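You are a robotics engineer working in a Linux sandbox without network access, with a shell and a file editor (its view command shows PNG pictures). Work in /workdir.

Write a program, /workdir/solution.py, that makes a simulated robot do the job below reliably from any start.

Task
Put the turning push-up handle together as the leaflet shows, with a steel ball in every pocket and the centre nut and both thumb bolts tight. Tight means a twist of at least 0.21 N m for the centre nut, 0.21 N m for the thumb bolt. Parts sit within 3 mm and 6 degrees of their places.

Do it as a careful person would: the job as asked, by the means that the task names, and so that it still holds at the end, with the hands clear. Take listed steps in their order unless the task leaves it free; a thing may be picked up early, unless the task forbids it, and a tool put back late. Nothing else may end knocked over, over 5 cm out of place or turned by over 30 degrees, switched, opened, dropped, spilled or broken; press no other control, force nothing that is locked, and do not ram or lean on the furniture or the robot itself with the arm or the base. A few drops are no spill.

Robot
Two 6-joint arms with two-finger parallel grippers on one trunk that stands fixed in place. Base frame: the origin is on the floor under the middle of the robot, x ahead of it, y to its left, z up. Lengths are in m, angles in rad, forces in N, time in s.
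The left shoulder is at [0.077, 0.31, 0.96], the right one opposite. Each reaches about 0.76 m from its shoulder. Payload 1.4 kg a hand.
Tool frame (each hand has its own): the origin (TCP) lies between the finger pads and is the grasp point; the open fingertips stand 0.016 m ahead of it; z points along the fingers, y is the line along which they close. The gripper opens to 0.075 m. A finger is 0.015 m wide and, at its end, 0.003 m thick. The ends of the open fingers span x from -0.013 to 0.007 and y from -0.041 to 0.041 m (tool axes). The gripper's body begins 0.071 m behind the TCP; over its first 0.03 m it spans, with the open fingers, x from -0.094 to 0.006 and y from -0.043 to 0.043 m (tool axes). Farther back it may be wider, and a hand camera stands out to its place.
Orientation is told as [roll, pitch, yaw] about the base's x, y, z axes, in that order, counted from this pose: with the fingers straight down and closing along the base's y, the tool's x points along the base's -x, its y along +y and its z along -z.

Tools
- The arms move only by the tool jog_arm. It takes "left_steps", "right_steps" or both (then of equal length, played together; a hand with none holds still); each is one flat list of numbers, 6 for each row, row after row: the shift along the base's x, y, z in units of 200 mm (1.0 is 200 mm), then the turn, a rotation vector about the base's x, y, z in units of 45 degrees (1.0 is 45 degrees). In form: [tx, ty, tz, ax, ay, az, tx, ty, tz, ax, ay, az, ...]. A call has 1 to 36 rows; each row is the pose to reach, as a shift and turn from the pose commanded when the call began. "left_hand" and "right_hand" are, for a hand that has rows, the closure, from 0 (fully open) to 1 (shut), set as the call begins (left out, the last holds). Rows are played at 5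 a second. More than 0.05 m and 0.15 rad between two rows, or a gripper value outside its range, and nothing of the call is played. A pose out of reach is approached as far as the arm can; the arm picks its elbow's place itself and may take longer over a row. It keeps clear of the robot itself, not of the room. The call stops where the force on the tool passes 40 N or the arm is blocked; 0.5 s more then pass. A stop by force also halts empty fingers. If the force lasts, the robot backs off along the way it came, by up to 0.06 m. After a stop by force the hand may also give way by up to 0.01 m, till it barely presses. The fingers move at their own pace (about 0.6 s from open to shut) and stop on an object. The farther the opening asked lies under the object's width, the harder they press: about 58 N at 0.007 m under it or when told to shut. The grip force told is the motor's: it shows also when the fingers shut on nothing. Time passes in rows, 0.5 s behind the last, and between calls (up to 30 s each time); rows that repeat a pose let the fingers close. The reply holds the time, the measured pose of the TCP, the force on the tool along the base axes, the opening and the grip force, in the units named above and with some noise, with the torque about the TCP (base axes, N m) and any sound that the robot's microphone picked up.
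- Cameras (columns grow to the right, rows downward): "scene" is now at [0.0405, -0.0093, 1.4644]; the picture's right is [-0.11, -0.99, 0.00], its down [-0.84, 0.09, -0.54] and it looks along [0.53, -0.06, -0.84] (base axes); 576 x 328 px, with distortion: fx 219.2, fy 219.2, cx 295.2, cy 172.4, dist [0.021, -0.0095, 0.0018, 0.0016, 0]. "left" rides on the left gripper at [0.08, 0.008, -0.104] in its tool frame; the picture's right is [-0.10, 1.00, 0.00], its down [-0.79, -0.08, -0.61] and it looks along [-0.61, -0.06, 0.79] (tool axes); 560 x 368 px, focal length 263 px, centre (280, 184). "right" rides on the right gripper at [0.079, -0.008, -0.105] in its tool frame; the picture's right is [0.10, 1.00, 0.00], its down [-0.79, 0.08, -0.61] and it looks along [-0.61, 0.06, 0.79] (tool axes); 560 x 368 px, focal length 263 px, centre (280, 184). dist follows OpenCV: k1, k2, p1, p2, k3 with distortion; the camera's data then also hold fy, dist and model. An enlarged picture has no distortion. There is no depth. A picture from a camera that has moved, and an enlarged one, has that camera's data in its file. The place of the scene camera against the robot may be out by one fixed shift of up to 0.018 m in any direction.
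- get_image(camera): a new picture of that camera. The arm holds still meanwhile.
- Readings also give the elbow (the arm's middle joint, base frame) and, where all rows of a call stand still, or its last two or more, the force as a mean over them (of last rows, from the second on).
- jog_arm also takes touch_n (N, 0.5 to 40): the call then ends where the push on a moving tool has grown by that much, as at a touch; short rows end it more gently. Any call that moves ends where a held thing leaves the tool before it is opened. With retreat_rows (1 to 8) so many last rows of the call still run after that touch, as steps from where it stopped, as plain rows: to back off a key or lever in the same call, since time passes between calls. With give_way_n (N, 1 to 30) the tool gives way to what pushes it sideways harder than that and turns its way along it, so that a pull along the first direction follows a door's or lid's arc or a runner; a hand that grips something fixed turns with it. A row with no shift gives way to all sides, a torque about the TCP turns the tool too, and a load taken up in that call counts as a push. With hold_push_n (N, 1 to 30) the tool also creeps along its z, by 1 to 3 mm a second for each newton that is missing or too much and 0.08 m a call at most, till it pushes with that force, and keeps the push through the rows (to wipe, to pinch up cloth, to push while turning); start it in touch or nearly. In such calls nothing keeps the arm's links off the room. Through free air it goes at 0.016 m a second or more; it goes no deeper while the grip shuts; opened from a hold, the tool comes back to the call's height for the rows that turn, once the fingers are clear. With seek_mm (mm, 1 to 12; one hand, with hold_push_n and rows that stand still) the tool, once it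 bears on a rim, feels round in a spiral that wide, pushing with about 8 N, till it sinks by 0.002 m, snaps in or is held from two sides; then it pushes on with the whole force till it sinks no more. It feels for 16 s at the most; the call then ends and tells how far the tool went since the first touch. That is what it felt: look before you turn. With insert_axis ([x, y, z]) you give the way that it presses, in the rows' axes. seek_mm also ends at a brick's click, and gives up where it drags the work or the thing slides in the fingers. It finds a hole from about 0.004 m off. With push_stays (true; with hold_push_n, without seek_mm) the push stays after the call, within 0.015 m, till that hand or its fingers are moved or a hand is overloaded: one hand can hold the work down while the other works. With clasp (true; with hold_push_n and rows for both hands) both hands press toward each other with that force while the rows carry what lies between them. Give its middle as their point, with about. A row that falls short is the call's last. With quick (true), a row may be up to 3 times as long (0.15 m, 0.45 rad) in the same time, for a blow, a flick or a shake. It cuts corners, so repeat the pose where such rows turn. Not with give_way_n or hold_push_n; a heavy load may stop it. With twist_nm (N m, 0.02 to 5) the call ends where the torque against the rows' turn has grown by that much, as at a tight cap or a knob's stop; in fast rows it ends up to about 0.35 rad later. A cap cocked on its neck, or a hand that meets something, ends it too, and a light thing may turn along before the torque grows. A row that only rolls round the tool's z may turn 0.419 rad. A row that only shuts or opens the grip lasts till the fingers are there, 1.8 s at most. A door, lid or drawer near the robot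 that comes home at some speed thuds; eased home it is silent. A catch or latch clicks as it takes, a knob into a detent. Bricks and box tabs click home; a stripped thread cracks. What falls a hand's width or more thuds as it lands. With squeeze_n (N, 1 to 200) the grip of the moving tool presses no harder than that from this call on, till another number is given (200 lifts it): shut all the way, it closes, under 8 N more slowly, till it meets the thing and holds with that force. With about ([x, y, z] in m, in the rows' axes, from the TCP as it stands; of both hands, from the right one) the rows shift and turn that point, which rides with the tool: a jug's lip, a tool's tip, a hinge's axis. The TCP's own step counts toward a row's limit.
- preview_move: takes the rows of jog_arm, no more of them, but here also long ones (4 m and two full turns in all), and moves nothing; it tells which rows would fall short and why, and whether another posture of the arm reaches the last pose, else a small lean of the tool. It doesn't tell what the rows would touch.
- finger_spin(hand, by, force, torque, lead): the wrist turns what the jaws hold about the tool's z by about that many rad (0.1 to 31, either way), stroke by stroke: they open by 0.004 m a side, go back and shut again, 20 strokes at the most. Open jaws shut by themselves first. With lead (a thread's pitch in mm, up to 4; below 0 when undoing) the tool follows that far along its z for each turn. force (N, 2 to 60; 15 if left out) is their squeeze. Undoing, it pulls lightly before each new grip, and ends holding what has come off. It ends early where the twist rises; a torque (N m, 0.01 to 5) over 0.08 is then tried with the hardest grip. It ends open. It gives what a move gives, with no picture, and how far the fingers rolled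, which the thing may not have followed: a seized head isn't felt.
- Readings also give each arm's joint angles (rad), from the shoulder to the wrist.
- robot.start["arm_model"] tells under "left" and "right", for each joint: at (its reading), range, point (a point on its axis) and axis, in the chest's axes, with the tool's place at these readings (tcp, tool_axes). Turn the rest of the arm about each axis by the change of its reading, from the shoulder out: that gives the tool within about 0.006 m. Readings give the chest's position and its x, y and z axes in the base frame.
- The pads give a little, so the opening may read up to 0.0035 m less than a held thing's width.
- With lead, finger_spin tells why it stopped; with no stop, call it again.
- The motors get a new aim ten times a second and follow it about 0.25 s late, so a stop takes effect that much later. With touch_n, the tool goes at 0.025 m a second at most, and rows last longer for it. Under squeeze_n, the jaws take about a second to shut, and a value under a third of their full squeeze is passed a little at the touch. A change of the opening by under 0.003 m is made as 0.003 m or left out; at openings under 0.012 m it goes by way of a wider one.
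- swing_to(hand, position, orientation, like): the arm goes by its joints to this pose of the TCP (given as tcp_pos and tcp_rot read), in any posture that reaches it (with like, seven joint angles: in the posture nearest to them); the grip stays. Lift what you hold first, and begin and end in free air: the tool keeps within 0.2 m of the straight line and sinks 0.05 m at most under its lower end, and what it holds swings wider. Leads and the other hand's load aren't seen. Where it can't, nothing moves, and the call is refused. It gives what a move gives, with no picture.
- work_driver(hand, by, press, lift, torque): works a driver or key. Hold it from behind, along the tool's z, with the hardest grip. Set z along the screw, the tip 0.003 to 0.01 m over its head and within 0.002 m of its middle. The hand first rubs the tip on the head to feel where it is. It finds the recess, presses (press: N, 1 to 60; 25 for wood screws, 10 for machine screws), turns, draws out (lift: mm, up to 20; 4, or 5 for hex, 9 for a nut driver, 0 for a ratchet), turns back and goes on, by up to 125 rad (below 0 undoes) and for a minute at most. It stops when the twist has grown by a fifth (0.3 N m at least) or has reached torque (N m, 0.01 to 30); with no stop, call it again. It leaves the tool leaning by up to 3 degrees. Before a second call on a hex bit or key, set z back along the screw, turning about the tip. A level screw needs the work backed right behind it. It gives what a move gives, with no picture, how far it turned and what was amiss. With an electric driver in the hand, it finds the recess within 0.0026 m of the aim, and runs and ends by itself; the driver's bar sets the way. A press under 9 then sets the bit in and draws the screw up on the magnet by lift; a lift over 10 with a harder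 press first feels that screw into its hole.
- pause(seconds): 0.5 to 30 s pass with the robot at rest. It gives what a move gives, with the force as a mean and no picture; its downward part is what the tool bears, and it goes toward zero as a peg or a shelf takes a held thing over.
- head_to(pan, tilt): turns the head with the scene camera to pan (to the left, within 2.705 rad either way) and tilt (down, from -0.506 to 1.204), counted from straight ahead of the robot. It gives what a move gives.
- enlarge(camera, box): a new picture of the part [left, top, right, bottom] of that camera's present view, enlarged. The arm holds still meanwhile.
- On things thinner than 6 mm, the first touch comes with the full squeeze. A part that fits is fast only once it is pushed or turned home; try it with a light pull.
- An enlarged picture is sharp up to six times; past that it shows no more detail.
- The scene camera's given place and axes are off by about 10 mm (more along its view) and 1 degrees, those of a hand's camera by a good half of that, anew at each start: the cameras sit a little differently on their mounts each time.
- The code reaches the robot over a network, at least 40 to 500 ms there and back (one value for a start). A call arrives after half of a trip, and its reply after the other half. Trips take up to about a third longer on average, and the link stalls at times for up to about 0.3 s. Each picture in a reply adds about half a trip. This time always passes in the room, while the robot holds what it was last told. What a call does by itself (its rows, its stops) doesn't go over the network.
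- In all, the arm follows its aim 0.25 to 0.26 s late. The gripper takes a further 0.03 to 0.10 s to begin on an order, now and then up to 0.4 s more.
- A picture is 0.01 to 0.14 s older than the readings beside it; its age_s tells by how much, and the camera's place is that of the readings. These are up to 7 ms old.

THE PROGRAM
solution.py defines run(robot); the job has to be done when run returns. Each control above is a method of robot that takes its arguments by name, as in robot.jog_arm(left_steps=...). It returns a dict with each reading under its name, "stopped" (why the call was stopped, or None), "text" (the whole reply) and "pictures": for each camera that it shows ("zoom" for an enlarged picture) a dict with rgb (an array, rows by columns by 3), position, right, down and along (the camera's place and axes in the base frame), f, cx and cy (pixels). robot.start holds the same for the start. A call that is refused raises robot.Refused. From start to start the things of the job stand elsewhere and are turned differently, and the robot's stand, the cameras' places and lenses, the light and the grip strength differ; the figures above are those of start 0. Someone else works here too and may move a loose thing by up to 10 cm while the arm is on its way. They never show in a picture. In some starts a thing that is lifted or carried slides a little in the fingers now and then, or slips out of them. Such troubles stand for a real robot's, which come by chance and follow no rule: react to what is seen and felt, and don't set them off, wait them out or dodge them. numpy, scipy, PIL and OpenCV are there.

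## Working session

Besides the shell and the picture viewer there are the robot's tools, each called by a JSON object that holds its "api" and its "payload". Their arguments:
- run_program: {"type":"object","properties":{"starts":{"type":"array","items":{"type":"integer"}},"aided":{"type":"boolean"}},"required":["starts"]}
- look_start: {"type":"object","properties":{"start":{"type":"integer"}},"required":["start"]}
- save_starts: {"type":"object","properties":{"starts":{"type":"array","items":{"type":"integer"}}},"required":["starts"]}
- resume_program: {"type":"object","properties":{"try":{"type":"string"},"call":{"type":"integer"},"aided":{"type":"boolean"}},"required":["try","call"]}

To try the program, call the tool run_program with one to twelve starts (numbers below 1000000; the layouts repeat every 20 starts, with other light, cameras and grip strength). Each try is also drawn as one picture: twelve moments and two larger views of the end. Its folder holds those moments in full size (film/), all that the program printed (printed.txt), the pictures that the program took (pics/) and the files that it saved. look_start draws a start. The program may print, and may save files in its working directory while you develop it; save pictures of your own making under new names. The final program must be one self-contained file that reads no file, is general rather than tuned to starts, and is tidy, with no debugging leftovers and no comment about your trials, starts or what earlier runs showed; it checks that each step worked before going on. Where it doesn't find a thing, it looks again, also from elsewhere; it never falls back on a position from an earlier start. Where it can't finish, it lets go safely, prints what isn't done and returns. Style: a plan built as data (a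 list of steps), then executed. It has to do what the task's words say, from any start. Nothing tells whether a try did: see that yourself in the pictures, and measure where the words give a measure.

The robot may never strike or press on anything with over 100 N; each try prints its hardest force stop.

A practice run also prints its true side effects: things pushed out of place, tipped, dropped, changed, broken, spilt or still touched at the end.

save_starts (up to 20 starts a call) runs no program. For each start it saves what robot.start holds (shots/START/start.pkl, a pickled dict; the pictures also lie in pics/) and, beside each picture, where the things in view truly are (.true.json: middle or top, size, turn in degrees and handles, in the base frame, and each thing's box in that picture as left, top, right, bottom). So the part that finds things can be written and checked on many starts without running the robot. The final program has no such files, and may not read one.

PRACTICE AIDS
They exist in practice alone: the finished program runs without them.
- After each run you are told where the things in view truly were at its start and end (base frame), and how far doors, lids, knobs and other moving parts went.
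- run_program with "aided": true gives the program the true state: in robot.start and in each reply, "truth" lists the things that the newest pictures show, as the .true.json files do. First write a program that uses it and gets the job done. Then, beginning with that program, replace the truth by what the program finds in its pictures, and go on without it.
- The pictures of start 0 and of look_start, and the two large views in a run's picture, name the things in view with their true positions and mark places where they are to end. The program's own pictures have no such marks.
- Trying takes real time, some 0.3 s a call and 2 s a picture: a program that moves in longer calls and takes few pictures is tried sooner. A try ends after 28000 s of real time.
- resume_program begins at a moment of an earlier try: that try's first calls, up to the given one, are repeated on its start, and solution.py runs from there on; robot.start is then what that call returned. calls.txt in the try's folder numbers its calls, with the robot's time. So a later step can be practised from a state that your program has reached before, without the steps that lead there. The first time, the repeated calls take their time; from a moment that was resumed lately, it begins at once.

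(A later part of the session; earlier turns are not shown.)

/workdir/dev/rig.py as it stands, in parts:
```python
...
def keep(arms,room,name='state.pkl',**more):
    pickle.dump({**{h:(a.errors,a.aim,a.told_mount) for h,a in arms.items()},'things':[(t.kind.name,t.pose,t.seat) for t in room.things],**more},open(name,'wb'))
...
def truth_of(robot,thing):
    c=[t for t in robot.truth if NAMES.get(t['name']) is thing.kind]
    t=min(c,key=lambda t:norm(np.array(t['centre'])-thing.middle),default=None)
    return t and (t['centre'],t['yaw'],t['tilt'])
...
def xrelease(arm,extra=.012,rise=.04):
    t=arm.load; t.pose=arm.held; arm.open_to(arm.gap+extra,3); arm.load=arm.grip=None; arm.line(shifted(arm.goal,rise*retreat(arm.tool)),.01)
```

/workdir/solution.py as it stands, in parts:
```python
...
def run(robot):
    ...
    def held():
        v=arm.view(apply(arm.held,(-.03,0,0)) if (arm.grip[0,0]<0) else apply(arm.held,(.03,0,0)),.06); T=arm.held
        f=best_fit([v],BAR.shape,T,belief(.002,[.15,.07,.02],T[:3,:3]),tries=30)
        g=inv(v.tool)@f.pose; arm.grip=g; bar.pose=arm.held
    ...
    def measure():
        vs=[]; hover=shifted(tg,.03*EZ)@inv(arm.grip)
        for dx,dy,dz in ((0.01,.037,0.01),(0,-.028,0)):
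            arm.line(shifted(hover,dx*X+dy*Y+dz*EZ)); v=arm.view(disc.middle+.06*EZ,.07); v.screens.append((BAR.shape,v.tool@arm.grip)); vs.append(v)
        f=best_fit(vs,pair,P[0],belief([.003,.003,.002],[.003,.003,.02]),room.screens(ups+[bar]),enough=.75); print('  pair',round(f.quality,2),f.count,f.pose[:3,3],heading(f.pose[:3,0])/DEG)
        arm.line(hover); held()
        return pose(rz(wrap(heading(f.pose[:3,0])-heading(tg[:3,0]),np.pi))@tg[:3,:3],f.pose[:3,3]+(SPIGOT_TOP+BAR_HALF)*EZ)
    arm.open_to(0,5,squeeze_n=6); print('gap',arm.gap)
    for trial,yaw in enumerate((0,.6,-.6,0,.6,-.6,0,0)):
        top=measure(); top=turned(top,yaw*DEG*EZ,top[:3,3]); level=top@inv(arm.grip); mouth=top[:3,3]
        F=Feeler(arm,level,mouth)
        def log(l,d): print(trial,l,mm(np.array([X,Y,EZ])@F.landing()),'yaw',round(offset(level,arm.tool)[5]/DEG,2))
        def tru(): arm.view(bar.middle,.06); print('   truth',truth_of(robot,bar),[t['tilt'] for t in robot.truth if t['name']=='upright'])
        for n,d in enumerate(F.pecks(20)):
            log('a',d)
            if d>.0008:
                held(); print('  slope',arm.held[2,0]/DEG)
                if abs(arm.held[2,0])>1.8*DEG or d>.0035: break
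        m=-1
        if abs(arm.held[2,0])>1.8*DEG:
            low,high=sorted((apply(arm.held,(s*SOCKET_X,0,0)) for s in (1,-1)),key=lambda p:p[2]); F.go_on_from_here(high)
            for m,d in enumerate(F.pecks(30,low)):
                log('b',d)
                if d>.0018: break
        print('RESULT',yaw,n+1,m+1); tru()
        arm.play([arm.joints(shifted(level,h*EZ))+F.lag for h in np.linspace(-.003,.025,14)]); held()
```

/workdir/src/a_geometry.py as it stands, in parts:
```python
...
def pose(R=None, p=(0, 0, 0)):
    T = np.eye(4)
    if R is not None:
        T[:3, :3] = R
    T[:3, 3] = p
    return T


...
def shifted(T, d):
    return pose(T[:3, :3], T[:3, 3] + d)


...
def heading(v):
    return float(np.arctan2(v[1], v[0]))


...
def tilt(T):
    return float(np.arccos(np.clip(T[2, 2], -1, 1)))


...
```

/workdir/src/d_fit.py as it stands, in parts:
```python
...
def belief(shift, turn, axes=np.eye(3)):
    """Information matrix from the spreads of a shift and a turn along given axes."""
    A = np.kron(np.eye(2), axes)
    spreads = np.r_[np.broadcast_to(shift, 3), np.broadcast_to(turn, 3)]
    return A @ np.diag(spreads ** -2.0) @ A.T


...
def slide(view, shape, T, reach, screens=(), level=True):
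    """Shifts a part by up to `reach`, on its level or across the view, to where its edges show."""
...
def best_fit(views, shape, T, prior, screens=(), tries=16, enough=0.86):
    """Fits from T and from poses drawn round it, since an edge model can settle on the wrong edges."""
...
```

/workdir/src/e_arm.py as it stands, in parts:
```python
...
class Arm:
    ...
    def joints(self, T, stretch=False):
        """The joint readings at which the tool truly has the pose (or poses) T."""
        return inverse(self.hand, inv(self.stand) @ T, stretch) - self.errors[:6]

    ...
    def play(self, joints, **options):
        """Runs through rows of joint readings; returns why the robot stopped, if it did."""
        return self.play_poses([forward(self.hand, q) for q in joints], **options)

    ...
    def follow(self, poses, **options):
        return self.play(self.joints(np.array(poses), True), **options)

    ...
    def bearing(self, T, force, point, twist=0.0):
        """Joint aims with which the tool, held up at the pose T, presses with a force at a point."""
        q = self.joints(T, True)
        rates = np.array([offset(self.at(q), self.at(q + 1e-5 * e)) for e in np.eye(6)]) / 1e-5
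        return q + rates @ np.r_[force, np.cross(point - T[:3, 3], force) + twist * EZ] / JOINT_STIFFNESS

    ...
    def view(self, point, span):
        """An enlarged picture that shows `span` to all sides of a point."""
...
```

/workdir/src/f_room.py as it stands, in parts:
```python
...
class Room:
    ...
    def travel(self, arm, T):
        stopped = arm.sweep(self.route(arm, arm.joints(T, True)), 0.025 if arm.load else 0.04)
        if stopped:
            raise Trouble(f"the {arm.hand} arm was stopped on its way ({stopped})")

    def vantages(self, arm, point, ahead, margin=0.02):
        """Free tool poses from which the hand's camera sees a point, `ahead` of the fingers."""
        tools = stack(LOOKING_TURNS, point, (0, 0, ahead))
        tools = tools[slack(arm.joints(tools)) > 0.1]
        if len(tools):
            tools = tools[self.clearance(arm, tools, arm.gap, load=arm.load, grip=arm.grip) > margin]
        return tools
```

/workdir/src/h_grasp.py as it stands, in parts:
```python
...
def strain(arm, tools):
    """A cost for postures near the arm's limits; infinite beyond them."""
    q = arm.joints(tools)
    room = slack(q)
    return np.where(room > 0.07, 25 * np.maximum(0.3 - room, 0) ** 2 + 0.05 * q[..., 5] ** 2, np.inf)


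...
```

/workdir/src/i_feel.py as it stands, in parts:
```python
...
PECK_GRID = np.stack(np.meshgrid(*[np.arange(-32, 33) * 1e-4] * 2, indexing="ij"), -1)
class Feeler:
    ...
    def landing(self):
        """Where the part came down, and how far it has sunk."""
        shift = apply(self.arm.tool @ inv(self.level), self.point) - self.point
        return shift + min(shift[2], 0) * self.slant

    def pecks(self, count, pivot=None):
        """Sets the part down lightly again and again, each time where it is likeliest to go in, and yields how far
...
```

```bash
cd /workdir; cat src/e_arm.py src/f_room.py src/g_calibrate.py
```

```text
# ---------------------------------------------------------------- one arm

ROW_SHIFT, ROW_TURN = 0.2, np.pi / 4
STIFFNESS = 340.0
JOINT_STIFFNESS = np.array([80.0, 80.0, 80.0, 10.0, 10.0, 10.0])
ERROR_SPREADS = np.r_[np.array([0.5, 0.7, 0.7, 1.8, 2.0, 2.0]) * DEG, [0.006] * 3, 0.5 * DEG, 0.7 * DEG, 0.01 * DEG,
                      [0.007] * 3, [0.5 * DEG] * 3]


def spaced(A, B, step=0.03, turn=0.12):
    """Poses along the straight way from A to B, without A."""
    x = offset(A, B)
    count = int(max(1, np.ceil(norm(x[:3]) / step), np.ceil(norm(x[3:]) / turn)))
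    return [moved(A, x * (k + 1) / count) for k in range(count)]


class Arm:
    """Moves one hand and takes its pictures, all in true poses, with the arm's errors allowed for."""

    def __init__(self, robot, hand):
        self.robot, self.hand = robot, hand
        self.load, self.grip = None, None
        self.note(robot.start)
        self.aim = self.read
        first = View(robot.start["pictures"][hand])
        self.told_mount, self.f, self.frame = inv(self.read) @ first.told, first.f, first.size
        self.assume(np.zeros(18))

    def note(self, reply):
        R = Rotation.from_euler("xyz", reply[f"{self.hand}_tcp_rot"]).as_matrix()
        self.read = pose(R @ DOWN, reply[f"{self.hand}_tcp_pos"])
        self.gap = reply[f"{self.hand}_finger_gap"]
        self.force = np.array(reply[f"{self.hand}_ft_force"])
        self.torque = np.array(reply[f"{self.hand}_ft_torque"])

    def assume(self, errors):
        """Takes these errors as true: joint zeros, then shift and turn of the shoulder and of the camera."""
        self.errors = errors
        self.stand = shifted(turned(np.eye(4), errors[9:12], shoulder(self.hand)), errors[6:9])
        self.mount = moved(self.told_mount, errors[12:])

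    def at(self, q):
        """The tool's true pose at the joint readings q."""
        return self.stand @ forward(self.hand, q + self.errors[:6])

    def joints(self, T, stretch=False):
        """The joint readings at which the tool truly has the pose (or poses) T."""
        return inverse(self.hand, inv(self.stand) @ T, stretch) - self.errors[:6]

    def true(self, read):
        return self.at(inverse(self.hand, read, True))

    @property
    def tool(self):
        return self.true(self.read)

    @property
    def goal(self):
        return self.true(self.aim)

    @property
    def held(self):
        return self.tool @ self.grip

    def play(self, joints, **options):
        """Runs through rows of joint readings; returns why the robot stopped, if it did."""
        return self.play_poses([forward(self.hand, q) for q in joints], **options)

    def play_poses(self, poses, **options):
        for first in range(0, len(poses), 36):
            rows = poses[first:first + 36]
            steps = [offset(self.aim, T) / np.repeat((ROW_SHIFT, ROW_TURN), 3) for T in rows]
            reply = self.robot.jog_arm(**{f"{self.hand}_steps": np.ravel(steps).round(6).tolist()}, **options)
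            self.note(reply)
            self.text = reply["text"]
            if "is now the measured one" in reply["text"]:
                self.aim = self.read
            elif reply["stopped"]:
                way = [T for A, B in zip([self.aim] + rows, rows) for T in [A] + spaced(A, B, 0.0005, 0.005)]
                self.aim = min(way, key=lambda T: norm(offset(T, self.read) * (1, 1, 1, 0.1, 0.1, 0.1)))
            elif "hold_push_n" in options:
                axis = np.array(options.get("insert_axis", self.read[:3, 2]))
                depth = axis @ (self.read - rows[-1])[:3, 3] - axis @ self.force / STIFFNESS
                self.aim = shifted(rows[-1], depth * axis)
            else:
                self.aim = rows[-1]
            if reply["stopped"]:
                return reply["stopped"]
        return None

    def follow(self, poses, **options):
        return self.play(self.joints(np.array(poses), True), **options)

    def line(self, T, step=0.02, **options):
        return self.follow(spaced(self.goal, T, step), **options)

    def sweep(self, waypoints, step=0.035):
        """Moves by the joints through the waypoints, easing in and out."""
        points, rows = [inverse(self.hand, self.aim, True)] + list(waypoints), []
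            way = [forward(self.hand, q) for q in np.linspace(a, b, 13)]
            pace = np.max([(norm(x[:3]) / step, norm(x[3:]) / 0.125) for x in map(offset, way, way[1:])])
            count = max(1, int(np.ceil(12 * pace)))
            shares = np.cumsum(np.r_[0.4, np.ones(count), 0.4])
            rows += [a + (b - a) * share / shares[-1] for share in shares]
        return self.play(rows)

    def open_to(self, gap, rows=1, **options):
        return self.follow([self.goal] * rows, **{f"{self.hand}_hand": float(np.clip(1 - gap / FULL_GAP, 0, 1))},
                           **options)

    def glide(self, T, step=0.0012, **options):
        """Moves slowly by what the tool lacks of the pose T, which takes up the lag of the joints."""
        return self.follow(spaced(self.goal, moved(self.goal, offset(self.tool, T)), step, 0.03), **options)

    def come_to(self, T, back=EZ, stops=(0.008, 0.003, 0.0), tolerance=0.001):
        """Comes to a pose from behind it without ever backing up, which the joints' friction would spoil."""
        for distance in stops:
            if (self.tool - T)[:3, 3] @ back > distance + 0.001:
                self.glide(shifted(T, distance * back))
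        for _ in range(3):
            miss = (self.tool - T)[:3, 3]
            along = miss @ back
            if along < tolerance and norm(miss - along * back) < tolerance:
                break
            self.glide(shifted(T, min(along, 0) * back))

    def lag(self):
        """How far the joints trail what they were told."""
        return inverse(self.hand, self.aim, True) - inverse(self.hand, self.read, True)

    def bearing(self, T, force, point, twist=0.0):
        """Joint aims with which the tool, held up at the pose T, presses with a force at a point."""
        q = self.joints(T, True)
        rates = np.array([offset(self.at(q), self.at(q + 1e-5 * e)) for e in np.eye(6)]) / 1e-5
        return q + rates @ np.r_[force, np.cross(point - T[:3, 3], force) + twist * EZ] / JOINT_STIFFNESS

    def let_up(self, height, back=EZ):
        """Takes the push off and draws back into free air, where the commanded pose is found anew."""
        start = self.read[:3, 3]
        lacking = height + (self.read - self.aim)[:3, 3] @ back + 0.003
        for _ in range(4):
            self.play_poses(spaced(self.aim, shifted(self.aim, lacking * back), 0.012))
            lacking = height - (self.read[:3, 3] - start) @ back
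            if lacking < min(0.004, height / 2):
                break
            lacking += max(self.force @ back, 0) / STIFFNESS
        self.aim = shifted(self.read, 0.003 * EZ)

    def view(self, point, span):
        """An enlarged picture that shows `span` to all sides of a point."""
        Q = apply(inv(self.tool @ self.mount), point)
        zoom = np.clip(self.frame[1] / 2 * Q[2] / (self.f * span), 1.0, 6.0)
        size = self.frame / zoom
        corner = np.clip(self.f * Q[:2] / Q[2] + (self.frame - size) / 2, 0, self.frame - size)
        reply = self.robot.enlarge(camera=self.hand, box=np.r_[corner, corner + size].round(2).tolist())
        view = View(reply["pictures"]["zoom"])
        self.read = view.read = view.told @ inv(self.told_mount)
        view.tool = self.tool
        view.camera, view.screens = view.tool @ self.mount, [(finger_shape(self.gap)[1], view.tool)]
        return view
# ---------------------------------------------------------------- keeping clear

CARRY_HEIGHT = 0.86


def tool_turn(yaw, pitch=0.0, lean=0.0):
    """Fingers down, pitched toward the camera's side, leaned about the tool's x and turned about the vertical."""
    return rz(yaw) @ ry(-pitch) @ rx(lean) @ DOWN


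def stack(turns, place, tool_point=(0, 0, 0)):
    """Tool poses with these orientations that put a point of the tool at a place."""
    T = np.tile(np.eye(4), (len(turns), 1, 1))
    T[:, :3, :3] = turns
    T[:, :3, 3] = place - T[:, :3, :3] @ np.asarray(tool_point, float)
    return T


def all_shifted(T, d):
    T = T.copy()
    T[..., :3, 3] += d
    return T


def skin(kind):
    """Points on a part's surface."""
    points = []
    for frame, half, is_round in kind.solids:
        count = 16 if half[0] > 0.03 else 6
        ring = [rz(a)[:2, 0] for a in np.arange(count) * 2 * np.pi / count] if is_round else \
            list(itertools.product((-1, 1), repeat=2))
        heights = np.linspace(-1, 1, 2 + int(half[2] / 0.012))
        points += [apply(frame, half * (x, y, z)) for x, y in ring for z in heights]
    return np.array(points)


LOOKING_TURNS = np.array([tool_turn(yaw * DEG, pitch * DEG, lean * DEG) for yaw in range(-180, 180, 20)
                          for pitch in (-30, -15, 0, 15, 30) for lean in (-30, -15, 0, 15, 30)])


class Room:
    """What stands where, and ways for the arms between it."""

    def __init__(self):
        self.things, self.furniture = [], []
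        self.chance = np.random.default_rng(0)

    def solids(self, ignore=()):
        return self.furniture + [s for t in self.things if t not in ignore and t.pose is not None for s in t.solids()]

    def screens(self, ignore=()):
        return [(t.kind.shape, t.pose) for t in self.things if t not in ignore and t.pose is not None]

    def clearance(self, arm, tools, gap, ignore=(), load=None, grip=None, floor=TABLE_Z):
        """For each tool pose, how far the fingers and the load stay from other things; the rest of the hand
        and the wrist count as a little larger than they are."""
        spheres = hand_spheres(gap)
        spheres[:, 3] += 0.006 * (spheres[:, 3] > 0)
        if load is not None:
            points = apply(grip, skin(load.kind))
            spheres = np.vstack([spheres, np.c_[points, np.zeros(len(points))]])
        P = np.einsum("nij,kj->nki", tools[:, :3, :3], spheres[:, :3]) + tools[:, None, :3, 3]
        q = arm.joints(tools, True)
        pitch = q[:, 1:4].sum(1)
        wrist = P[:, len(hand_spheres(gap)) - 1] + 0.085 * np.c_[np.sin(pitch) * np.cos(q[:, 0]),
                                                                 np.sin(pitch) * np.sin(q[:, 0]), np.cos(pitch)]
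        P, radii = np.concatenate([P, wrist[:, None]], 1), np.r_[spheres[:, 3], 0.07]
        gaps = np.minimum(distance_to(self.solids(tuple(ignore) + (load,)), P), P[..., 2] - floor)
        return (gaps - radii).min(1)

    def route(self, arm, end, margin=0.025):
        """Joint waypoints from where the arm is to the joint readings `end`, clear of everything."""
        start = inverse(arm.hand, arm.aim, True)
        ends = [arm.at(start), arm.at(end)]
        at_ends = self.clearance(arm, np.array(ends), arm.gap, load=arm.load, grip=arm.grip)

        def worst(points):
            lack = -1.0
                count = norm(arm.at(a)[:3, 3] - arm.at(b)[:3, 3]) / 0.012 + abs(a - b).max() / 0.12
                tools = np.array([arm.at(q) for q in np.linspace(a, b, int(np.clip(count, 3, 70)))])
                needed = np.min([gap - 0.002 + 0.2 * np.linalg.norm(tools[:, :3, 3] - T[:3, 3], axis=1)
                                 for gap, T in zip(at_ends, ends)], 0)
                gaps = self.clearance(arm, tools, arm.gap, load=arm.load, grip=arm.grip)
                lack = max(lack, (np.minimum(needed, margin) - gaps).max())
            return lack

        def raised(q, rise):
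            for back in (0, 0.3, 0.7, 1.2):
                T = arm.at(q)
                inward = unit((shoulder(arm.hand) - T[:3, 3]) * (1, 1, 0))
                up = arm.joints(shifted(T, rise * (EZ + back * inward)))
                if slack(up) > 0.01:
                    return up
            return q - (0, 2 * rise, 0, 0, 0, 0)

        routes = [[start, end]] + [[start, raised(start, rise), raised(end, rise), end] for rise in (0.04, 0.08, 0.13)]
        for points in routes:
            if worst(points) <= 0:
                return points[1:]
        for _ in range(30):
            rise = self.chance.uniform(0.03, 0.15)
            middle = arm.joints(pose(tool_turn(*self.chance.normal(0, (0.6, 0.2, 0.2))), np.r_[
                shoulder(arm.hand)[:2] + self.chance.uniform((0.18, -0.25), (0.38, 0.25)), 0.93 + rise]))
            points = [start, raised(start, rise), middle, raised(end, rise), end]
            if slack(middle) > 0.05 and worst(points) <= 0:
                return points[1:]
        lack, best = min((worst(points), k) for k, points in enumerate(routes))
        if lack > 0.6 * margin:
            raise Trouble(f"the {arm.hand} arm has no free way")
        return routes[best][1:]

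    def travel(self, arm, T):
        stopped = arm.sweep(self.route(arm, arm.joints(T, True)), 0.025 if arm.load else 0.04)
        if stopped:
            raise Trouble(f"the {arm.hand} arm was stopped on its way ({stopped})")

    def vantages(self, arm, point, ahead, margin=0.02):
        """Free tool poses from which the hand's camera sees a point, `ahead` of the fingers."""
        tools = stack(LOOKING_TURNS, point, (0, 0, ahead))
        tools = tools[slack(arm.joints(tools)) > 0.1]
        if len(tools):
            tools = tools[self.clearance(arm, tools, arm.gap, load=arm.load, grip=arm.grip) > margin]
        return tools
# ---------------------------------------------------------------- calibration

WIDE = (12, 9, 6, 4, 3, 2, 1.5, 1, 1)


def root(weight, floor):
    """Square root of an information matrix, after a floor is put under its spreads."""
    spread = np.linalg.inv(weight + belief(0.05, 0.5)) + np.linalg.inv(floor)
    return np.linalg.cholesky(np.linalg.inv(spread)).T


class Calibration:
    """Finds an arm's errors from the sight of its own fingers and of things that rest on the table."""

    def __init__(self, arm):
        self.arm, self.sightings, self.fingers = arm, [], None

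    def add(self, view, found, thing):
        self.sightings.append((inverse(self.arm.hand, view.read, True), inv(view.camera) @ found.pose,
                               root(found.weight, belief(0.0007, 0.15 * DEG)), thing))

    def solve(self, fixed=()):
        """Fits the errors, with the places of the things seen; a sighting that doesn't agree counts little."""
        arm = self.arm
        things = list(dict.fromkeys(sighting[3] for sighting in self.sightings))
        firmness = np.concatenate([[1 / (0.0003 if thing in fixed else 0.02)] * 2 + [2.0] for thing in things])

        def place(x, thing):
            dx, dy, turn = x[18:].reshape(-1, 3)[things.index(thing)]
            return moved(thing.pose, np.array([dx, dy, 0, 0, 0, turn]))

        def misses(x):
            arm.assume(x[:18])
            out = [x[:18] / ERROR_SPREADS, x[18:] * firmness]
            for q, seen, weight, thing in self.sightings:
                miss = weight @ offset(place(x, thing), arm.at(q) @ arm.mount @ seen)
                out.append(miss / (1 + miss @ miss / 25) ** 0.25)
            if self.fingers:
                seen, weight = self.fingers
                out.append(weight @ offset(np.eye(4), arm.mount @ seen))
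            return np.concatenate(out)

        result = least_squares(misses, np.r_[arm.errors, np.zeros(len(firmness))], x_scale=0.01, max_nfev=12)
        arm.assume(result.x[:18])
        for thing, T in [(thing, place(result.x, thing)) for thing in things]:
            thing.pose = T
        return float(np.sqrt(np.mean(result.fun ** 2)))

    def see_fingers(self):
        """Finds where the camera sits, from the fingers at two openings."""
        arm, views, shapes = self.arm, [], []
        for gap in (0.04, FULL_GAP):
            arm.open_to(gap, 4)
            view = arm.view(apply(arm.tool, (0, 0, 0.005)), 0.042)
            view.camera, view.screens = arm.mount, []
            views.append(view)
            shapes.append(finger_shape(arm.gap)[0])
        prior, fits = belief(0.008, 0.25 * DEG), []
        for depth in (-0.012, -0.006, 0, 0.006, 0.012):
            T = pose(p=depth * arm.mount[:3, 2])
            for view, shape in zip(views, shapes):
                start = slide(view, shape, T, 0.018, level=False)[0]
                fits.append(fit(views, shapes, start, prior, np.eye(4), spreads=WIDE[2:]))
        best = max(fits, key=lambda found: found.quality)
        if best.quality > 0.55:
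            self.fingers = inv(arm.mount) @ best.pose, root(best.weight, belief(0.0002, 0.3 * DEG))
        return best


def search(view, thing, reach, prior, screens=(), turns=(0.0,), level=True):
    """The best fit of a thing that may be up to `reach` from where it is believed to be."""
    shape, starts = thing.kind.shape, []
    for turn in turns:
        starts.append(slide(view, shape, thing.pose @ pose(rz(turn)), reach, screens, level))
    starts = [T for T, _ in sorted(starts, key=lambda start: -start[1])[:2]]
    fits = [fit([view], shape, T, prior, screens=screens, spreads=spreads) for T in starts for spreads in (WIDE, WIDE[3:])]
    return max(fits, key=lambda found: found.quality)


def calibrate(room, arm, base, fixed, count=7):
    """Looks at the base from postures that differ as much as can be."""
    calibration, visited = Calibration(arm), []
    for attempt in range(2 * count):
        tools = room.vantages(arm, base.middle, 0.11 if attempt < 2 else 0.085, 0.04 if attempt < 2 else 0.025)
        if not len(tools):
            tools = room.vantages(arm, base.middle, 0.15)
        q = arm.joints(tools)
        if visited:
            apart = np.min([np.linalg.norm((q - seen) * (2, 1, 1, 1, 1.5, 0.8), axis=1) for seen in visited], 0)
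            choice = np.argmax(np.minimum(apart, 1.4) - 0.1 * abs(q - visited[-1]).max(1))
        else:
            choice = np.argmin(abs(q[:, 3:]).sum(1))
        visited.append(q[choice])
        room.travel(arm, tools[choice])
        known = len(calibration.sightings)
        view = arm.view(base.middle, (0.13, 0.1, 0.085)[min(known, 2)])
        reach = (0.045, 0.03, 0.015)[min(known, 2)]
        found = sighting(view, base, reach, room.screens([base]))
        print("cal", arm.hand, attempt, round(found.quality, 2), (offset(base.pose, found.pose) * 1000).round(1))
        if found.quality > base.kind.clear:
            calibration.add(view, found, base)
            calibration.solve([base] if fixed else [])
        if not calibration.fingers and len(calibration.sightings) >= 3:
            print("fingers", calibration.see_fingers().quality)
        if len(calibration.sightings) >= count and calibration.fingers:
            print("rms", calibration.solve([base] if fixed else []), (arm.errors * 1000).round(1))
            return calibration
    raise Trouble(f"the {arm.hand} arm could not be calibrated on the base")


def sighting(view, thing, reach, screens):
    """Fits all six degrees of a large thing's pose, for a camera that may be some degrees out."""
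    prior = belief(0.02, 0.1)
    best = search(view, thing, reach, prior, screens, (0.0, -0.08, 0.08), level=False)
    chance = np.random.default_rng(0)
    for _ in range(8):
        if best.quality > 0.75:
            break
        start = moved(best.pose, chance.normal(0, (0.002, 0.002, 0.005, 0.04, 0.04, 0.05)))
        best = max(best, fit([view], thing.kind.shape, start, prior, screens=screens, spreads=WIDE),
                   key=lambda found: found.quality)
    return best
```

```bash
cd /workdir; cat src/h_grasp.py src/i_feel.py dev/rig.py dev/off.py dev/mont.py
```

```text
# ---------------------------------------------------------------- choosing grasps

@dataclass(eq=False)
class Grasps:
    tools: np.ndarray       # the tool's poses in the part's frame
    width: np.ndarray
    cost: np.ndarray

    def __add__(self, other):
        return Grasps(*(np.concatenate(pair) for pair in zip(vars(self).values(), vars(other).values())))

    def only(self, chosen):
        return Grasps(self.tools[chosen], self.width[chosen], self.cost[chosen])


def pinches(kind, point, width, depth, yaws, pitches, leans=(0,), cost=0.0, frame=np.eye(4), easy=0):
    """Grasps with a point of the part `depth` behind the fingertips; angles in degrees, as for tool_turn."""
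    angles = np.array(list(itertools.product(yaws, pitches, leans)), float)
    tools = frame @ stack(np.array([tool_turn(*a) for a in angles * DEG]), point, (0.0005, 0, 0.016 - depth))
    spheres = hand_spheres(width + 0.003)
    P = np.einsum("nij,kj->nki", tools[:, :3, :3], spheres[:, :3]) + tools[:, None, :3, 3]
    free = (distance_to(kind.solids, P) - spheres[:, 3]).min(1) > -0.0005
    cost = cost + ((angles[:, 1] - easy) ** 2 + angles[:, 2] ** 2) / 30 ** 2
    return Grasps(tools, np.full(len(tools), width), cost).only(free)


def grasps_for(kind):
    round_about, flats, pitches = range(0, 360, 15), range(0, 360, 60), range(-30, 41, 10)
    if kind is BALL:
        return pinches(kind, (0, 0, 0), 0.016, 0.0045, round_about, pitches, (-15, 0, 15))
    if kind is BUSH:
        return pinches(kind, (0, 0, 0.017), 0.02, 0.009, round_about, pitches)
    if kind is NUT:
        return pinches(kind, (0, 0, 0.011), 0.0285, 0.006, flats, pitches)
    if kind is UPRIGHT:
        return pinches(kind, (0, 0, 0.042), 0.022, 0.011, round_about, pitches)
    if kind is DISC:
        return (pinches(kind, (SOCKET_X, 0, 0.019), 0.032, 0.007, round_about, pitches)
                + pinches(kind, (-SOCKET_X, 0, 0.019), 0.032, 0.007, round_about, pitches))
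    if kind is BAR:
        return pinches(kind, (0, 0, 0), 0.0325, 0.008, (0, 180), pitches, range(0, 360, 10))
    return pinches(kind, (0, 0, 0.085), 0.029, 0.007, round_about, (55, 60, 65), easy=55)


def retreat(tools):
    """The direction in which a hand comes to a grasp and leaves it."""
    return unit(EZ - tools[..., :3, 2])


def strain(arm, tools):
    """A cost for postures near the arm's limits; infinite beyond them."""
    q = arm.joints(tools)
    room = slack(q)
    return np.where(room > 0.07, 25 * np.maximum(0.3 - room, 0) ** 2 + 0.05 * q[..., 5] ** 2, np.inf)


def crowding(gaps, least=0.0):
    return np.where(gaps > least, np.maximum(1 - gaps / 0.006, 0) ** 2, np.inf)


def pick_costs(room, arm, thing, grasps, spare):
    """What it costs to take a thing by each of the grasps, with the fingers open by `spare` more than needed."""
    tools = thing.pose @ grasps.tools
    cost = grasps.cost + np.maximum(strain(arm, tools), strain(arm, all_shifted(tools, 0.03 * retreat(tools))))
    cost[tools[:, 2, 2] > -0.3] = np.inf
    for width in np.unique(grasps.width):
        chosen = np.flatnonzero(np.isfinite(cost) & (grasps.width == width))
        if len(chosen):
            T = tools[chosen]
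            cost[chosen] += crowding(np.min([room.clearance(arm, all_shifted(T, back * retreat(T)), width + spare,
                                                            [thing], floor=TABLE_Z - 0.001)
                                             for back in (0, 0.012, 0.03)], 0))
    return cost


def place_costs(room, arm, thing, tools, width, rise):
    """What it costs to put a thing down with the tool at each of the poses, coming from `rise` above."""
    cost = np.maximum(strain(arm, tools), strain(arm, all_shifted(tools, rise * EZ)))
    chosen = np.flatnonzero(np.isfinite(cost))
    if len(chosen):
        cost[chosen] += crowding(np.min([room.clearance(arm, all_shifted(tools[chosen], up * EZ), width + 0.008,
                                                        [thing]) for up in (0, rise / 2)], 0), -0.003)
    return cost


def choose(room, arms, thing, grasps, targets, rise, spare=0.014):
    """The cheapest arm, grasp and target that serve both to take a thing and to put it down, or None."""
    options = []
    for arm in arms:
        costs = pick_costs(room, arm, thing, grasps, spare)
        best = np.inf
        for k in np.argsort(costs)[:60]:
            if costs[k] >= best:
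                break
            at_target = place_costs(room, arm, thing, targets @ grasps.tools[k], grasps.width[k], rise)
            if costs[k] + at_target.min() < best:
                best = costs[k] + at_target.min()
                options.append((best, arm, grasps.tools[k], grasps.width[k], targets[at_target.argmin()]))
    return min(options, key=lambda option: option[0], default=None)


def spun(T, count=24):
    """The poses of a part that may sit turned any way about its axis."""
    return np.array([T @ pose(rz(2 * np.pi * k / count)) for k in range(count)])
# ---------------------------------------------------------------- finding a hole by touch

PECK_DEPTH = 0.006
PECK_GRID = np.stack(np.meshgrid(*[np.arange(-32, 33) * 1e-4] * 2, indexing="ij"), -1)


class Feeler:
    """Brings a held part into a close fit. At the tool pose `level` it just touches at `point`."""

    def __init__(self, arm, level, point):
        self.arm, self.level, self.point = arm, level, point
        arm.line(shifted(level, 0.016 * EZ), 0.005)
        arm.come_to(shifted(level, 0.003 * EZ), tolerance=0.0007)
        self.lag, self.bias, self.rise, self.touching = arm.lag(), np.zeros(3), 0.009, False
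        give = apply(arm.at(arm.bearing(level, -EZ, point)) @ inv(level), point) - point
        self.stiffness, self.slant = -1 / give[2], give / -give[2] * (1, 1, 0)

    def aim(self, shift, force=0.0, pivot=None):
        T = shifted(self.level, shift + self.bias)
        if pivot is not None:
            side = unit(np.cross(EZ, self.point - pivot))
            T = turned(shifted(T, -(shift @ side) * side), shift @ side / norm(self.point - pivot) * EZ, pivot)
        return self.arm.bearing(T, -force * EZ, self.point) + self.lag

    def landing(self):
        """Where the part came down, and how far it has sunk."""
        shift = apply(self.arm.tool @ inv(self.level), self.point) - self.point
        return shift + min(shift[2], 0) * self.slant

    def pecks(self, count, pivot=None):
        """Sets the part down lightly again and again, each time where it is likeliest to go in, and yields how far
        it sank. With a pivot, the part is swung about that."""
        arm, odds = self.arm, (1 + (PECK_GRID ** 2).sum(-1) / 0.0016 ** 2) ** -2.5
        aside = 0.003 * unit(np.cross(EZ, shoulder(arm.hand) - self.point))
        for _ in range(count):
            wanted = np.r_[PECK_GRID.reshape(-1, 2)[ndimage.gaussian_filter(odds, 4).argmax()], 0]
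            if self.touching:
                start, top = arm.tool[2, 3], wanted + self.rise * EZ
                arm.play([self.aim(wanted, 0, pivot)] + [self.aim(top + aside)] * 2 + [self.aim(top, 0, pivot)])
                self.rise = np.clip(self.rise + 0.5 * (0.0028 - arm.tool[2, 3] + start), 0.003, 0.018)
            arm.play([self.aim(wanted + height * EZ, 0, pivot) for height in (0.003, 0.0015, 0)]
                     + [self.aim(wanted, share * PECK_DEPTH * self.stiffness, pivot) for share in (0.3, 0.6, 1, 1)])
            self.touching, landed = True, self.landing()
            yield -landed[2]
            self.bias[:2] = np.clip(self.bias + 0.4 * (wanted - landed), -0.004, 0.004)[:2]
            odds *= 1 - 0.75 * np.exp(-(((PECK_GRID - landed[:2]) ** 2).sum(-1) / 0.00055 ** 2) ** 2)

    def go_on_from_here(self, point):
        """Takes the present place as the new touch, for another point of the part."""
        shift = self.landing()
        self.level, self.point = shifted(self.level, shift), point
"""Dev harness: logging proxy, truth-based room."""
import glob,pickle,json,sys,time,os
for _f in sorted(glob.glob('/workdir/src/*.py')): exec(compile(open(_f).read(),_f,'exec'))
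np.set_printoptions(precision=4,suppress=True,linewidth=170)
class Logged:
    def __init__(s,robot):
        s.robot=robot; s.start=robot.start; s.Refused=robot.Refused; s.n=0; s.f=open('calls.pkl','wb'); s.truth=robot.start.get('truth'); s.last=robot.start
        s.dump('start',{},robot.start)
    def dump(s,name,k,r):
        e={a:b for a,b in r.items() if a!='pictures'}
        e['pictures']={c:{a:b for a,b in p.items() if a!='rgb'} for c,p in r.get('pictures',{}).items()}
        pickle.dump((name,k,e),s.f); s.f.flush()
    def __getattr__(s,name):
        def call(**k):
            r=getattr(s.robot,name)(**k); s.n+=1; s.dump(name,k,r)
            if 'clock' in r: s.last=r
            if r.get('truth'): s.truth=r['truth']
            return r
        return call
NAMES={'handle base':BASE,'steel ball':BALL,'bronze bush':BUSH,'centre nut':NUT,'upright':UPRIGHT,'turning disc':DISC,'grip bar':BAR,'thumb bolt':BOLT}
def truths(t): return t['things'] if isinstance(t,dict) else t
def thing_from(name,c,yaw,heading_=0):
    K=NAMES[name]; c=np.array(c)
    if K is BOLT:
        R=rz(heading_*DEG)@ry(82*DEG); return Thing(K,pose(R,c-R[:,2]*.0455))
    return Thing(K,standing(c,float(yaw)*DEG,c[2] if K in(BALL,BAR) else .74))
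def leaflet_solids(c,yaw):
    F=standing(c,(float(yaw)+90)*DEG)
    return [(F@pose(ry(25*DEG),(-.005,0,.14)),np.array([.012,.21,.158]),False)]
def survey_room(s):
    S=pickle.load(open('/workdir/dev/survey.pkl','rb'))[s]; room=Room()
    for n,c,y,t in S:
        if n in NAMES: room.things.append(thing_from(n,c,y))
        if n=='leaflet': room.furniture+=leaflet_solids(c,y); room.furniture.append(brick((c[0]+.09,-1,0),(1.5,1,2)))
    return room
def first(room,K): return [t for t in room.things if t.kind is K][0]
def restore(robot,folder,name='state.pkl'):
    st=pickle.load(open(f'/workdir/runs/{folder}/{name}','rb')); arms={}
    for h in SIDE:
        a=Arm.__new__(Arm); a.robot=robot; a.text=''; a.hand=h; a.load=a.grip=None; a.told_mount=st[h][2]; a.aim=st[h][1]; a.f=263.1; a.frame=np.array([560,368]); a.assume(st[h][0]); arms[h]=a
    r=robot.pause(seconds=0.5)
    for a in arms.values(): a.note(r)
    return arms,st
def keep(arms,room,name='state.pkl',**more):
    pickle.dump({**{h:(a.errors,a.aim,a.told_mount) for h,a in arms.items()},'things':[(t.kind.name,t.pose,t.seat) for t in room.things],**more},open(name,'wb'))
def rethings(room,st):
    K={k.name:k for k in (BASE,BALL,BUSH,NUT,UPRIGHT,DISC,BAR,BOLT,TRAY,REST,BLOCK)}
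    room.things=[Thing(K[n],T,s) for n,T,s in st['things']]
def mm(x): return (np.array(x)*1000).round(1)
def truth_of(robot,thing):
    c=[t for t in robot.truth if NAMES.get(t['name']) is thing.kind]
    t=min(c,key=lambda t:norm(np.array(t['centre'])-thing.middle),default=None)
    return t and (t['centre'],t['yaw'],t['tilt'])
def flat(T): return belief([.004,.004,.002],[.003,.003,.1])
def xpick(room,arm,thing,G,width,spare=.014,squeeze=None):
    T=thing.pose@G; arm.open_to(width+spare); room.travel(arm,shifted(T,.045*retreat(T)))
    for back,reach in ((.045,.012),(0.015,.004)):
        if back<.04: arm.line(shifted(T,back*retreat(T))); 
        v=arm.view(thing.middle,thing.kind.radius+reach+.003)
        f=search(v,thing,reach,flat(T),room.screens([thing])); print(' look',thing.kind.name,round(f.quality,2),mm(offset(thing.pose,f.pose)),truth_of(arm.robot,thing),f.pose[:3,3])
        if f.quality>.3: thing.pose=f.pose if thing.kind.fold else pose(thing.pose[:3,:3],f.pose[:3,3])
        T=thing.pose@G
    arm.come_to(T,retreat(T)); print(' at grasp',mm(offset(T,arm.tool)))
    arm.open_to(0,3,**({'squeeze_n':squeeze} if squeeze else {})); print(' gap',arm.gap,arm.text[-200:] if 0 else '')
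    g=inv(arm.tool)@thing.pose; arm.load,arm.grip=thing,g
    arm.line(shifted(arm.goal,.04*retreat(T)),.01)
def xheld(arm,prior=None):
    t=arm.load; t.pose=arm.held; v=arm.view(t.middle,t.kind.radius+.006)
    f=search(v,t,.004,belief([.002,.002,.002],[.03,.03,.03]) if prior is None else prior,level=False)
    g=inv(v.tool)@f.pose; print(' held',round(f.quality,2),mm(offset(arm.grip,g)),'gap',arm.gap)
    if f.quality>.3: arm.grip=g
def xtarget(room,arm,t,span=None):
    if arm.load: arm.load.pose=arm.held
    v=arm.view(t.middle,span or t.kind.radius)
    f=search(v,t,.004,belief(.003,[.005,.005,.02]),room.screens([t])); print(' target',t.kind.name,round(f.quality,2),f.count,mm(offset(t.pose,f.pose)))
    if f.quality>.3: t.pose=pose(rz(heading(f.pose[:3,0])),f.pose[:3,3])
def say(arm,label,ref=None):
    print('  ',label,'tool',mm(offset(ref,arm.tool)) if ref is not None else arm.tool[:3,3],'F',arm.force,'T',arm.torque,'gap',arm.gap,'|',' '.join(l for l in arm.text.split('\n') if not l.startswith(('left','right','chest','head pan','clock')))[:400])
def calls(folder):
    f=open(f'/workdir/runs/{folder}/calls.pkl','rb'); out=[]
    while True:
        try: out.append(pickle.load(f))
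        except EOFError: return out

def xpark(room,a): room.travel(a,pose(DOWN,(.25,.40*SIDE[a.hand],1.0)))
def truth_all(robot,*names):
    for t in robot.truth:
        if any(n in t['name'] for n in names): print('     truth',t['name'],t['centre'],t['yaw'],t['tilt'],{k:v for k,v in t.items() if k not in('name','centre','yaw','tilt','box','size','z_range')} if 0 else '')
def replay_aim(folder,prev,upto):
    """Aims of both arms after `upto` calls of a resumed run that began from prev's state."""
    st=pickle.load(open(f'/workdir/runs/{prev}/state.pkl','rb')); aim={h:st[h][1] for h in SIDE}
    for n,k,e in calls(folder)[1:upto+1]:
        for h in SIDE:
            if n=='jog_arm' and h+'_steps' in k: aim[h]=moved(aim[h],np.array(k[h+'_steps'][-6:])*np.repeat((.2,np.pi/4),3))
    return aim
def xupright_tools(room,arm,point,ahead,gap,ignore=(),yaws=range(-180,180,10)):
    tools=stack(np.array([tool_turn(y*DEG) for y in yaws]),point,(0.0005,0,ahead))
    c=np.maximum(strain(arm,tools),strain(arm,all_shifted(tools,.03*EZ)))+crowding(room.clearance(arm,tools,gap,ignore),-.002)
    return tools[c.argmin()],c.min()
def xspin(arm,**k):
    r=arm.robot.finger_spin(hand=arm.hand,**k); arm.note(r); arm.text=r['text']; arm.aim=arm.read; return r
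def tr(robot,name):
    c=[t for t in robot.truth if name in t['name']]
    return c[0] if c else {'yaw':np.nan,'centre':[np.nan]*3,'tilt':np.nan}
def jac(h,q):
    T=forward(h,q); return np.array([offset(T,forward(h,q+1e-5*e))/1e-5 for e in np.eye(6)]).T
def rd(e,h):
    R=Rotation.from_euler('xyz',e[h+'_tcp_rot']).as_matrix(); return pose(R@DOWN,e[h+'_tcp_pos'])

def xkeys(arm,level,mouth,d,keys,lag):
    """level: tool pose with the part's feature at the mouth."""
    rows=[]
    for A,B in zip(keys,keys[1:]):
        for s in np.linspace(0,1,B[0]+1)[1:]:
            a,al,up,fl,fz,*w=(1-s)*np.array(A[1:])+s*np.array(B[1:]); w=(w[0] if w else 0)*np.sin(len(rows)*np.pi/4)
            rows.append(arm.bearing(shifted(xat(level,mouth,d,a,al,up),w*np.cross(EZ,d)),fl*d-fz*EZ,mouth)+lag)
    arm.play(rows)
def xat(level,mouth,d,a,along,up): return shifted(turned(level,a*DEG*np.cross(EZ,d),mouth),along*d+up*EZ)
def xrelease(arm,extra=.012,rise=.04):
    t=arm.load; t.pose=arm.held; arm.open_to(arm.gap+extra,3); arm.load=arm.grip=None; arm.line(shifted(arm.goal,rise*retreat(arm.tool)),.01)
exec(open('/workdir/dev/rig.py').read())
from PIL import Image
def grid(ims,cols,out='/workdir/pics/m.png'):
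    h=max(i.shape[0] for i in ims); w=max(i.shape[1] for i in ims); W=np.zeros((h*((len(ims)+cols-1)//cols),w*cols,3),np.uint8)
    for k,i in enumerate(ims): W[(k//cols)*h:(k//cols)*h+i.shape[0],(k%cols)*w:(k%cols)*w+i.shape[1]]=i
    Image.fromarray(W).save(out)
def draw(v,items,k=1,screens=(),text='',gamma=1):
    im=cv2.resize(v.rgb,None,fx=k,fy=k,interpolation=cv2.INTER_CUBIC)
    if gamma!=1: im=(255*(im/255.)**gamma).astype(np.uint8)
    for i,(sh,T) in enumerate(items):
        P,uv,n=v.trace(sh,T,screens,5)
        for u in uv: cv2.circle(im,tuple(np.round((u+.5)*k-.5).astype(int).tolist()),1 if k>1 else 0,[(0,255,0),(0,255,255),(255,255,0)][i%3],-1)
    if text: cv2.putText(im,text,(4,14),0,0.45,(255,255,0),1)
    return im
def opic(run,name):
    f=f'/workdir/runs/{run}/pics/{name}'; p=json.load(open(f+'.json')); p['rgb']=np.array(Image.open(f+'.png').convert('RGB')); return p
def oarm(st,h):
    a=Arm.__new__(Arm); a.hand=h; a.load=a.grip=None; a.told_mount=st[h][2]; a.aim=st[h][1]; a.f=263.1; a.frame=np.array([560,368]); a.assume(st[h][0]); return a
def oview(run,name,a,gap):
    v=View(opic(run,name)); a.read=v.read=v.told@inv(a.told_mount); v.tool=a.tool; v.camera=v.tool@a.mount; v.screens=[(finger_shape(gap)[1],v.tool)]; return v
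def ostate(run,name='state.pkl'): return pickle.load(open(f'/workdir/runs/{run}/{name}','rb'))
def names(run): return [os.path.basename(f)[:-4] for f in sorted(glob.glob(f'/workdir/runs/{run}/pics/*.png'),key=lambda f:int(f.split('/')[-1].split('_')[0]))]
import sys,glob,numpy as np
from PIL import Image
run=sys.argv[1]; fs=sorted(glob.glob(f'/workdir/runs/{run}/pics/*.png'),key=lambda f:int(f.split('/')[-1].split('_')[0]))
idx=[int(a) for a in sys.argv[3:]]; cols=int(sys.argv[2]); ims=[np.array(Image.open(fs[i]).convert('RGB')) for i in idx]
h=max(i.shape[0] for i in ims); w=max(i.shape[1] for i in ims); W=np.zeros((h*((len(ims)+cols-1)//cols),w*cols,3),np.uint8)
for k,i in enumerate(ims): W[(k//cols)*h:(k//cols)*h+i.shape[0],(k%cols)*w:(k%cols)*w+i.shape[1]]=i
Image.fromarray(W).save('/workdir/pics/m.png'); print(len(fs),[fs[i].split('/')[-1] for i in idx])
```

View /workdir/start0/pics/000_scene.png

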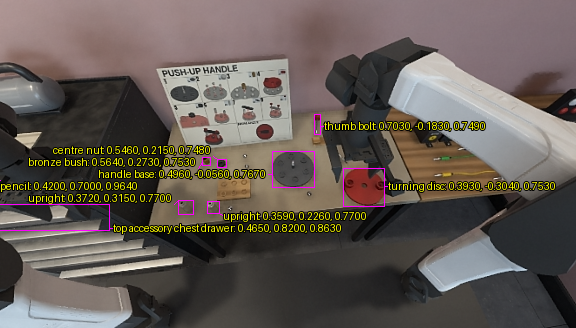

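```bash
cd /workdir; python - <<'E'
import re
p='src/i_feel.py'; s=open(p).read()
s=s.replace("np.arange(-32, 33) * 1e-4","np.arange(-42, 43) * 1e-4")
s=s.replace("def pecks(self, count, pivot=None):","def pecks(self, count, pivot=None, spread=0.0016):")
s=s.replace("(1 + (PECK_GRID ** 2).sum(-1) / 0.0016 ** 2) ** -2.5","(1 + (PECK_GRID ** 2).sum(-1) / spread ** 2) ** -2.5")
open(p,'w').write(s)
s=open('solution.py').read()
s=s.replace("for trial,yaw in enumerate((0,.6,-.6,0,.6,-.6,0,0)):","for trial,yaw in enumerate((0,0,0,0,0)):")
s=s.replace("F.pecks(30,low)","F.pecks(25,low,.003)")
s=s.replace("""        arm.play([arm.joints(shifted(level,h*EZ))""","""        arm.play([arm.bearing(arm.tool,-4*EZ,mouth)]*4); held(); sunk=(top-arm.held)[2,3]; print('sunk',sunk,'slope',arm.held[2,0]/DEG,-F.landing()[2]); tru()
        if abs(arm.held[2,0])<1.2*DEG and (level-arm.tool)[2,3]>.0045: break
        arm.play([arm.joints(shifted(level,h*EZ))""")
s+="""
    arm.follow([arm.tool]*2); xrelease(arm,.014); bar.seat='bar'; tru()
    for b in [t for t in room.things if t.kind is BOLT]:
        tools=room.vantages(arm,b.middle,.12); tools=tools[np.argmin(strain(arm,tools)+(1+tools[:,2,2]))]; room.travel(arm,tools); v=arm.view(b.middle,.07)
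        c=b.middle; fs=[]
        for h in range(0,360,10):
            R=rz(h*DEG)@ry(82*DEG); fs.append(slide(v,BOLT.shape,pose(R,c-R[:,2]*.0455),.01))
        T=max(fs,key=lambda f:f[1])[0]; f=best_fit([v],BOLT.shape,T,belief([.004,.004,.002],[.02,.1,.3],T[:3,:3])); b.pose=f.pose
        print('bolt',f.quality,b.middle,heading(f.pose[:3,2])/DEG,tilt(f.pose)/DEG,truth_of(robot,b))
    keep(arms,room); print('calls',robot.n)
"""
open('solution.py','w').write(s)
E
```

```text
(no output)
```

{"api": "resume_program", "payload": {"try": "026_start10", "call": 507, "aided": true}}

```text
start 10: the program ran to its end; ended at 931 s after 26 calls; force stops 0; side effects: none; picture: runs/036_start10/film.png
truly, at the start (base frame, m): handle base middle [0.48, -0.025, 0.767], turned -90.0 degrees; steel ball middle [0.29, 0.172, 0.748], turned 173.0 degrees; steel ball middle [0.336, 0.04, 0.748], turned 17.0 degrees; steel ball middle [0.391, 0.312, 0.748], turned 170.0 degrees; steel ball middle [0.477, 0.204, 0.748], turned -116.0 degrees; steel ball middle [0.346, 0.172, 0.756], turned -14.0 degrees; steel ball middle [0.305, -0.012, 0.748], turned 50.0 degrees; bronze bush middle [0.494, 0.101, 0.753], turned -49.0 degrees; turning disc middle [0.377, -0.262, 0.753], turned 4.0 degrees; grip bar middle [0.653, -0.262, 0.756], turned 82.0 degrees; upright middle [0.344, 0.285, 0.77], turned -175.0 degrees; upright middle [0.48, 0.252, 0.77], turned 96.0 degrees; centre nut middle [0.332, -0.107, 0.748], turned 3.0 degrees; thumb bolt middle [0.607, -0.155, 0.749], turned 20.0 degrees; thumb bolt middle [0.552, -0.341, 0.749], turned -86.0 degrees; leaflet middle [0.654, 0.115, 0.882], turned -90.0 degrees
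truly, at the end (base frame, m): handle base middle [0.483, -0.022, 0.767], turned -92.0 degrees; turning disc middle [0.484, -0.021, 0.781], turned 32.0 degrees; grip bar middle [0.484, -0.022, 0.848], turned 31.0 degrees; upright middle [0.531, 0.007, 0.815], turned 151.0 degrees; upright middle [0.436, -0.05, 0.815], turned 131.0 degrees; centre nut middle [0.483, -0.022, 0.786], turned 36.0 degrees; thumb bolt middle [0.607, -0.155, 0.749], turned 20.0 degrees; thumb bolt middle [0.552, -0.341, 0.749], turned -86.0 degrees; leaflet middle [0.654, 0.115, 0.882], turned -90.0 degrees; pencil middle [0.37, 0.7, 0.964], turned -100.0 degrees
gap 0.032
  pair 0.75 226 [ 0.4855 -0.0204  0.7839] 30.82408363490567
0 a [ 0.8 -0.3 -4.5] yaw 0.24
  slope -0.19623499236540487
RESULT 0 1 0
   truth ([0.482, -0.023, 0.849], 31.0, 0) [1, 2]
sunk 0.006732405395133423 slope -0.1771322694810422 0.006721383396846026
   truth ([0.483, -0.022, 0.848], 31.0, 0) [0, 0]
   truth ([0.484, -0.022, 0.848], 31.0, 0) [0, 0]
bolt 0.6177538633346558 [ 0.5534 -0.3415  0.7485] 159.15997331111106 82.3593037775839 ([0.552, -0.341, 0.749], -86.0, 82)
bolt 0.7554508447647095 [ 0.6075 -0.1547  0.7485] -68.72025884350874 79.24495911091708 ([0.607, -0.155, 0.749], 20.0, 81)
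calls 26
```

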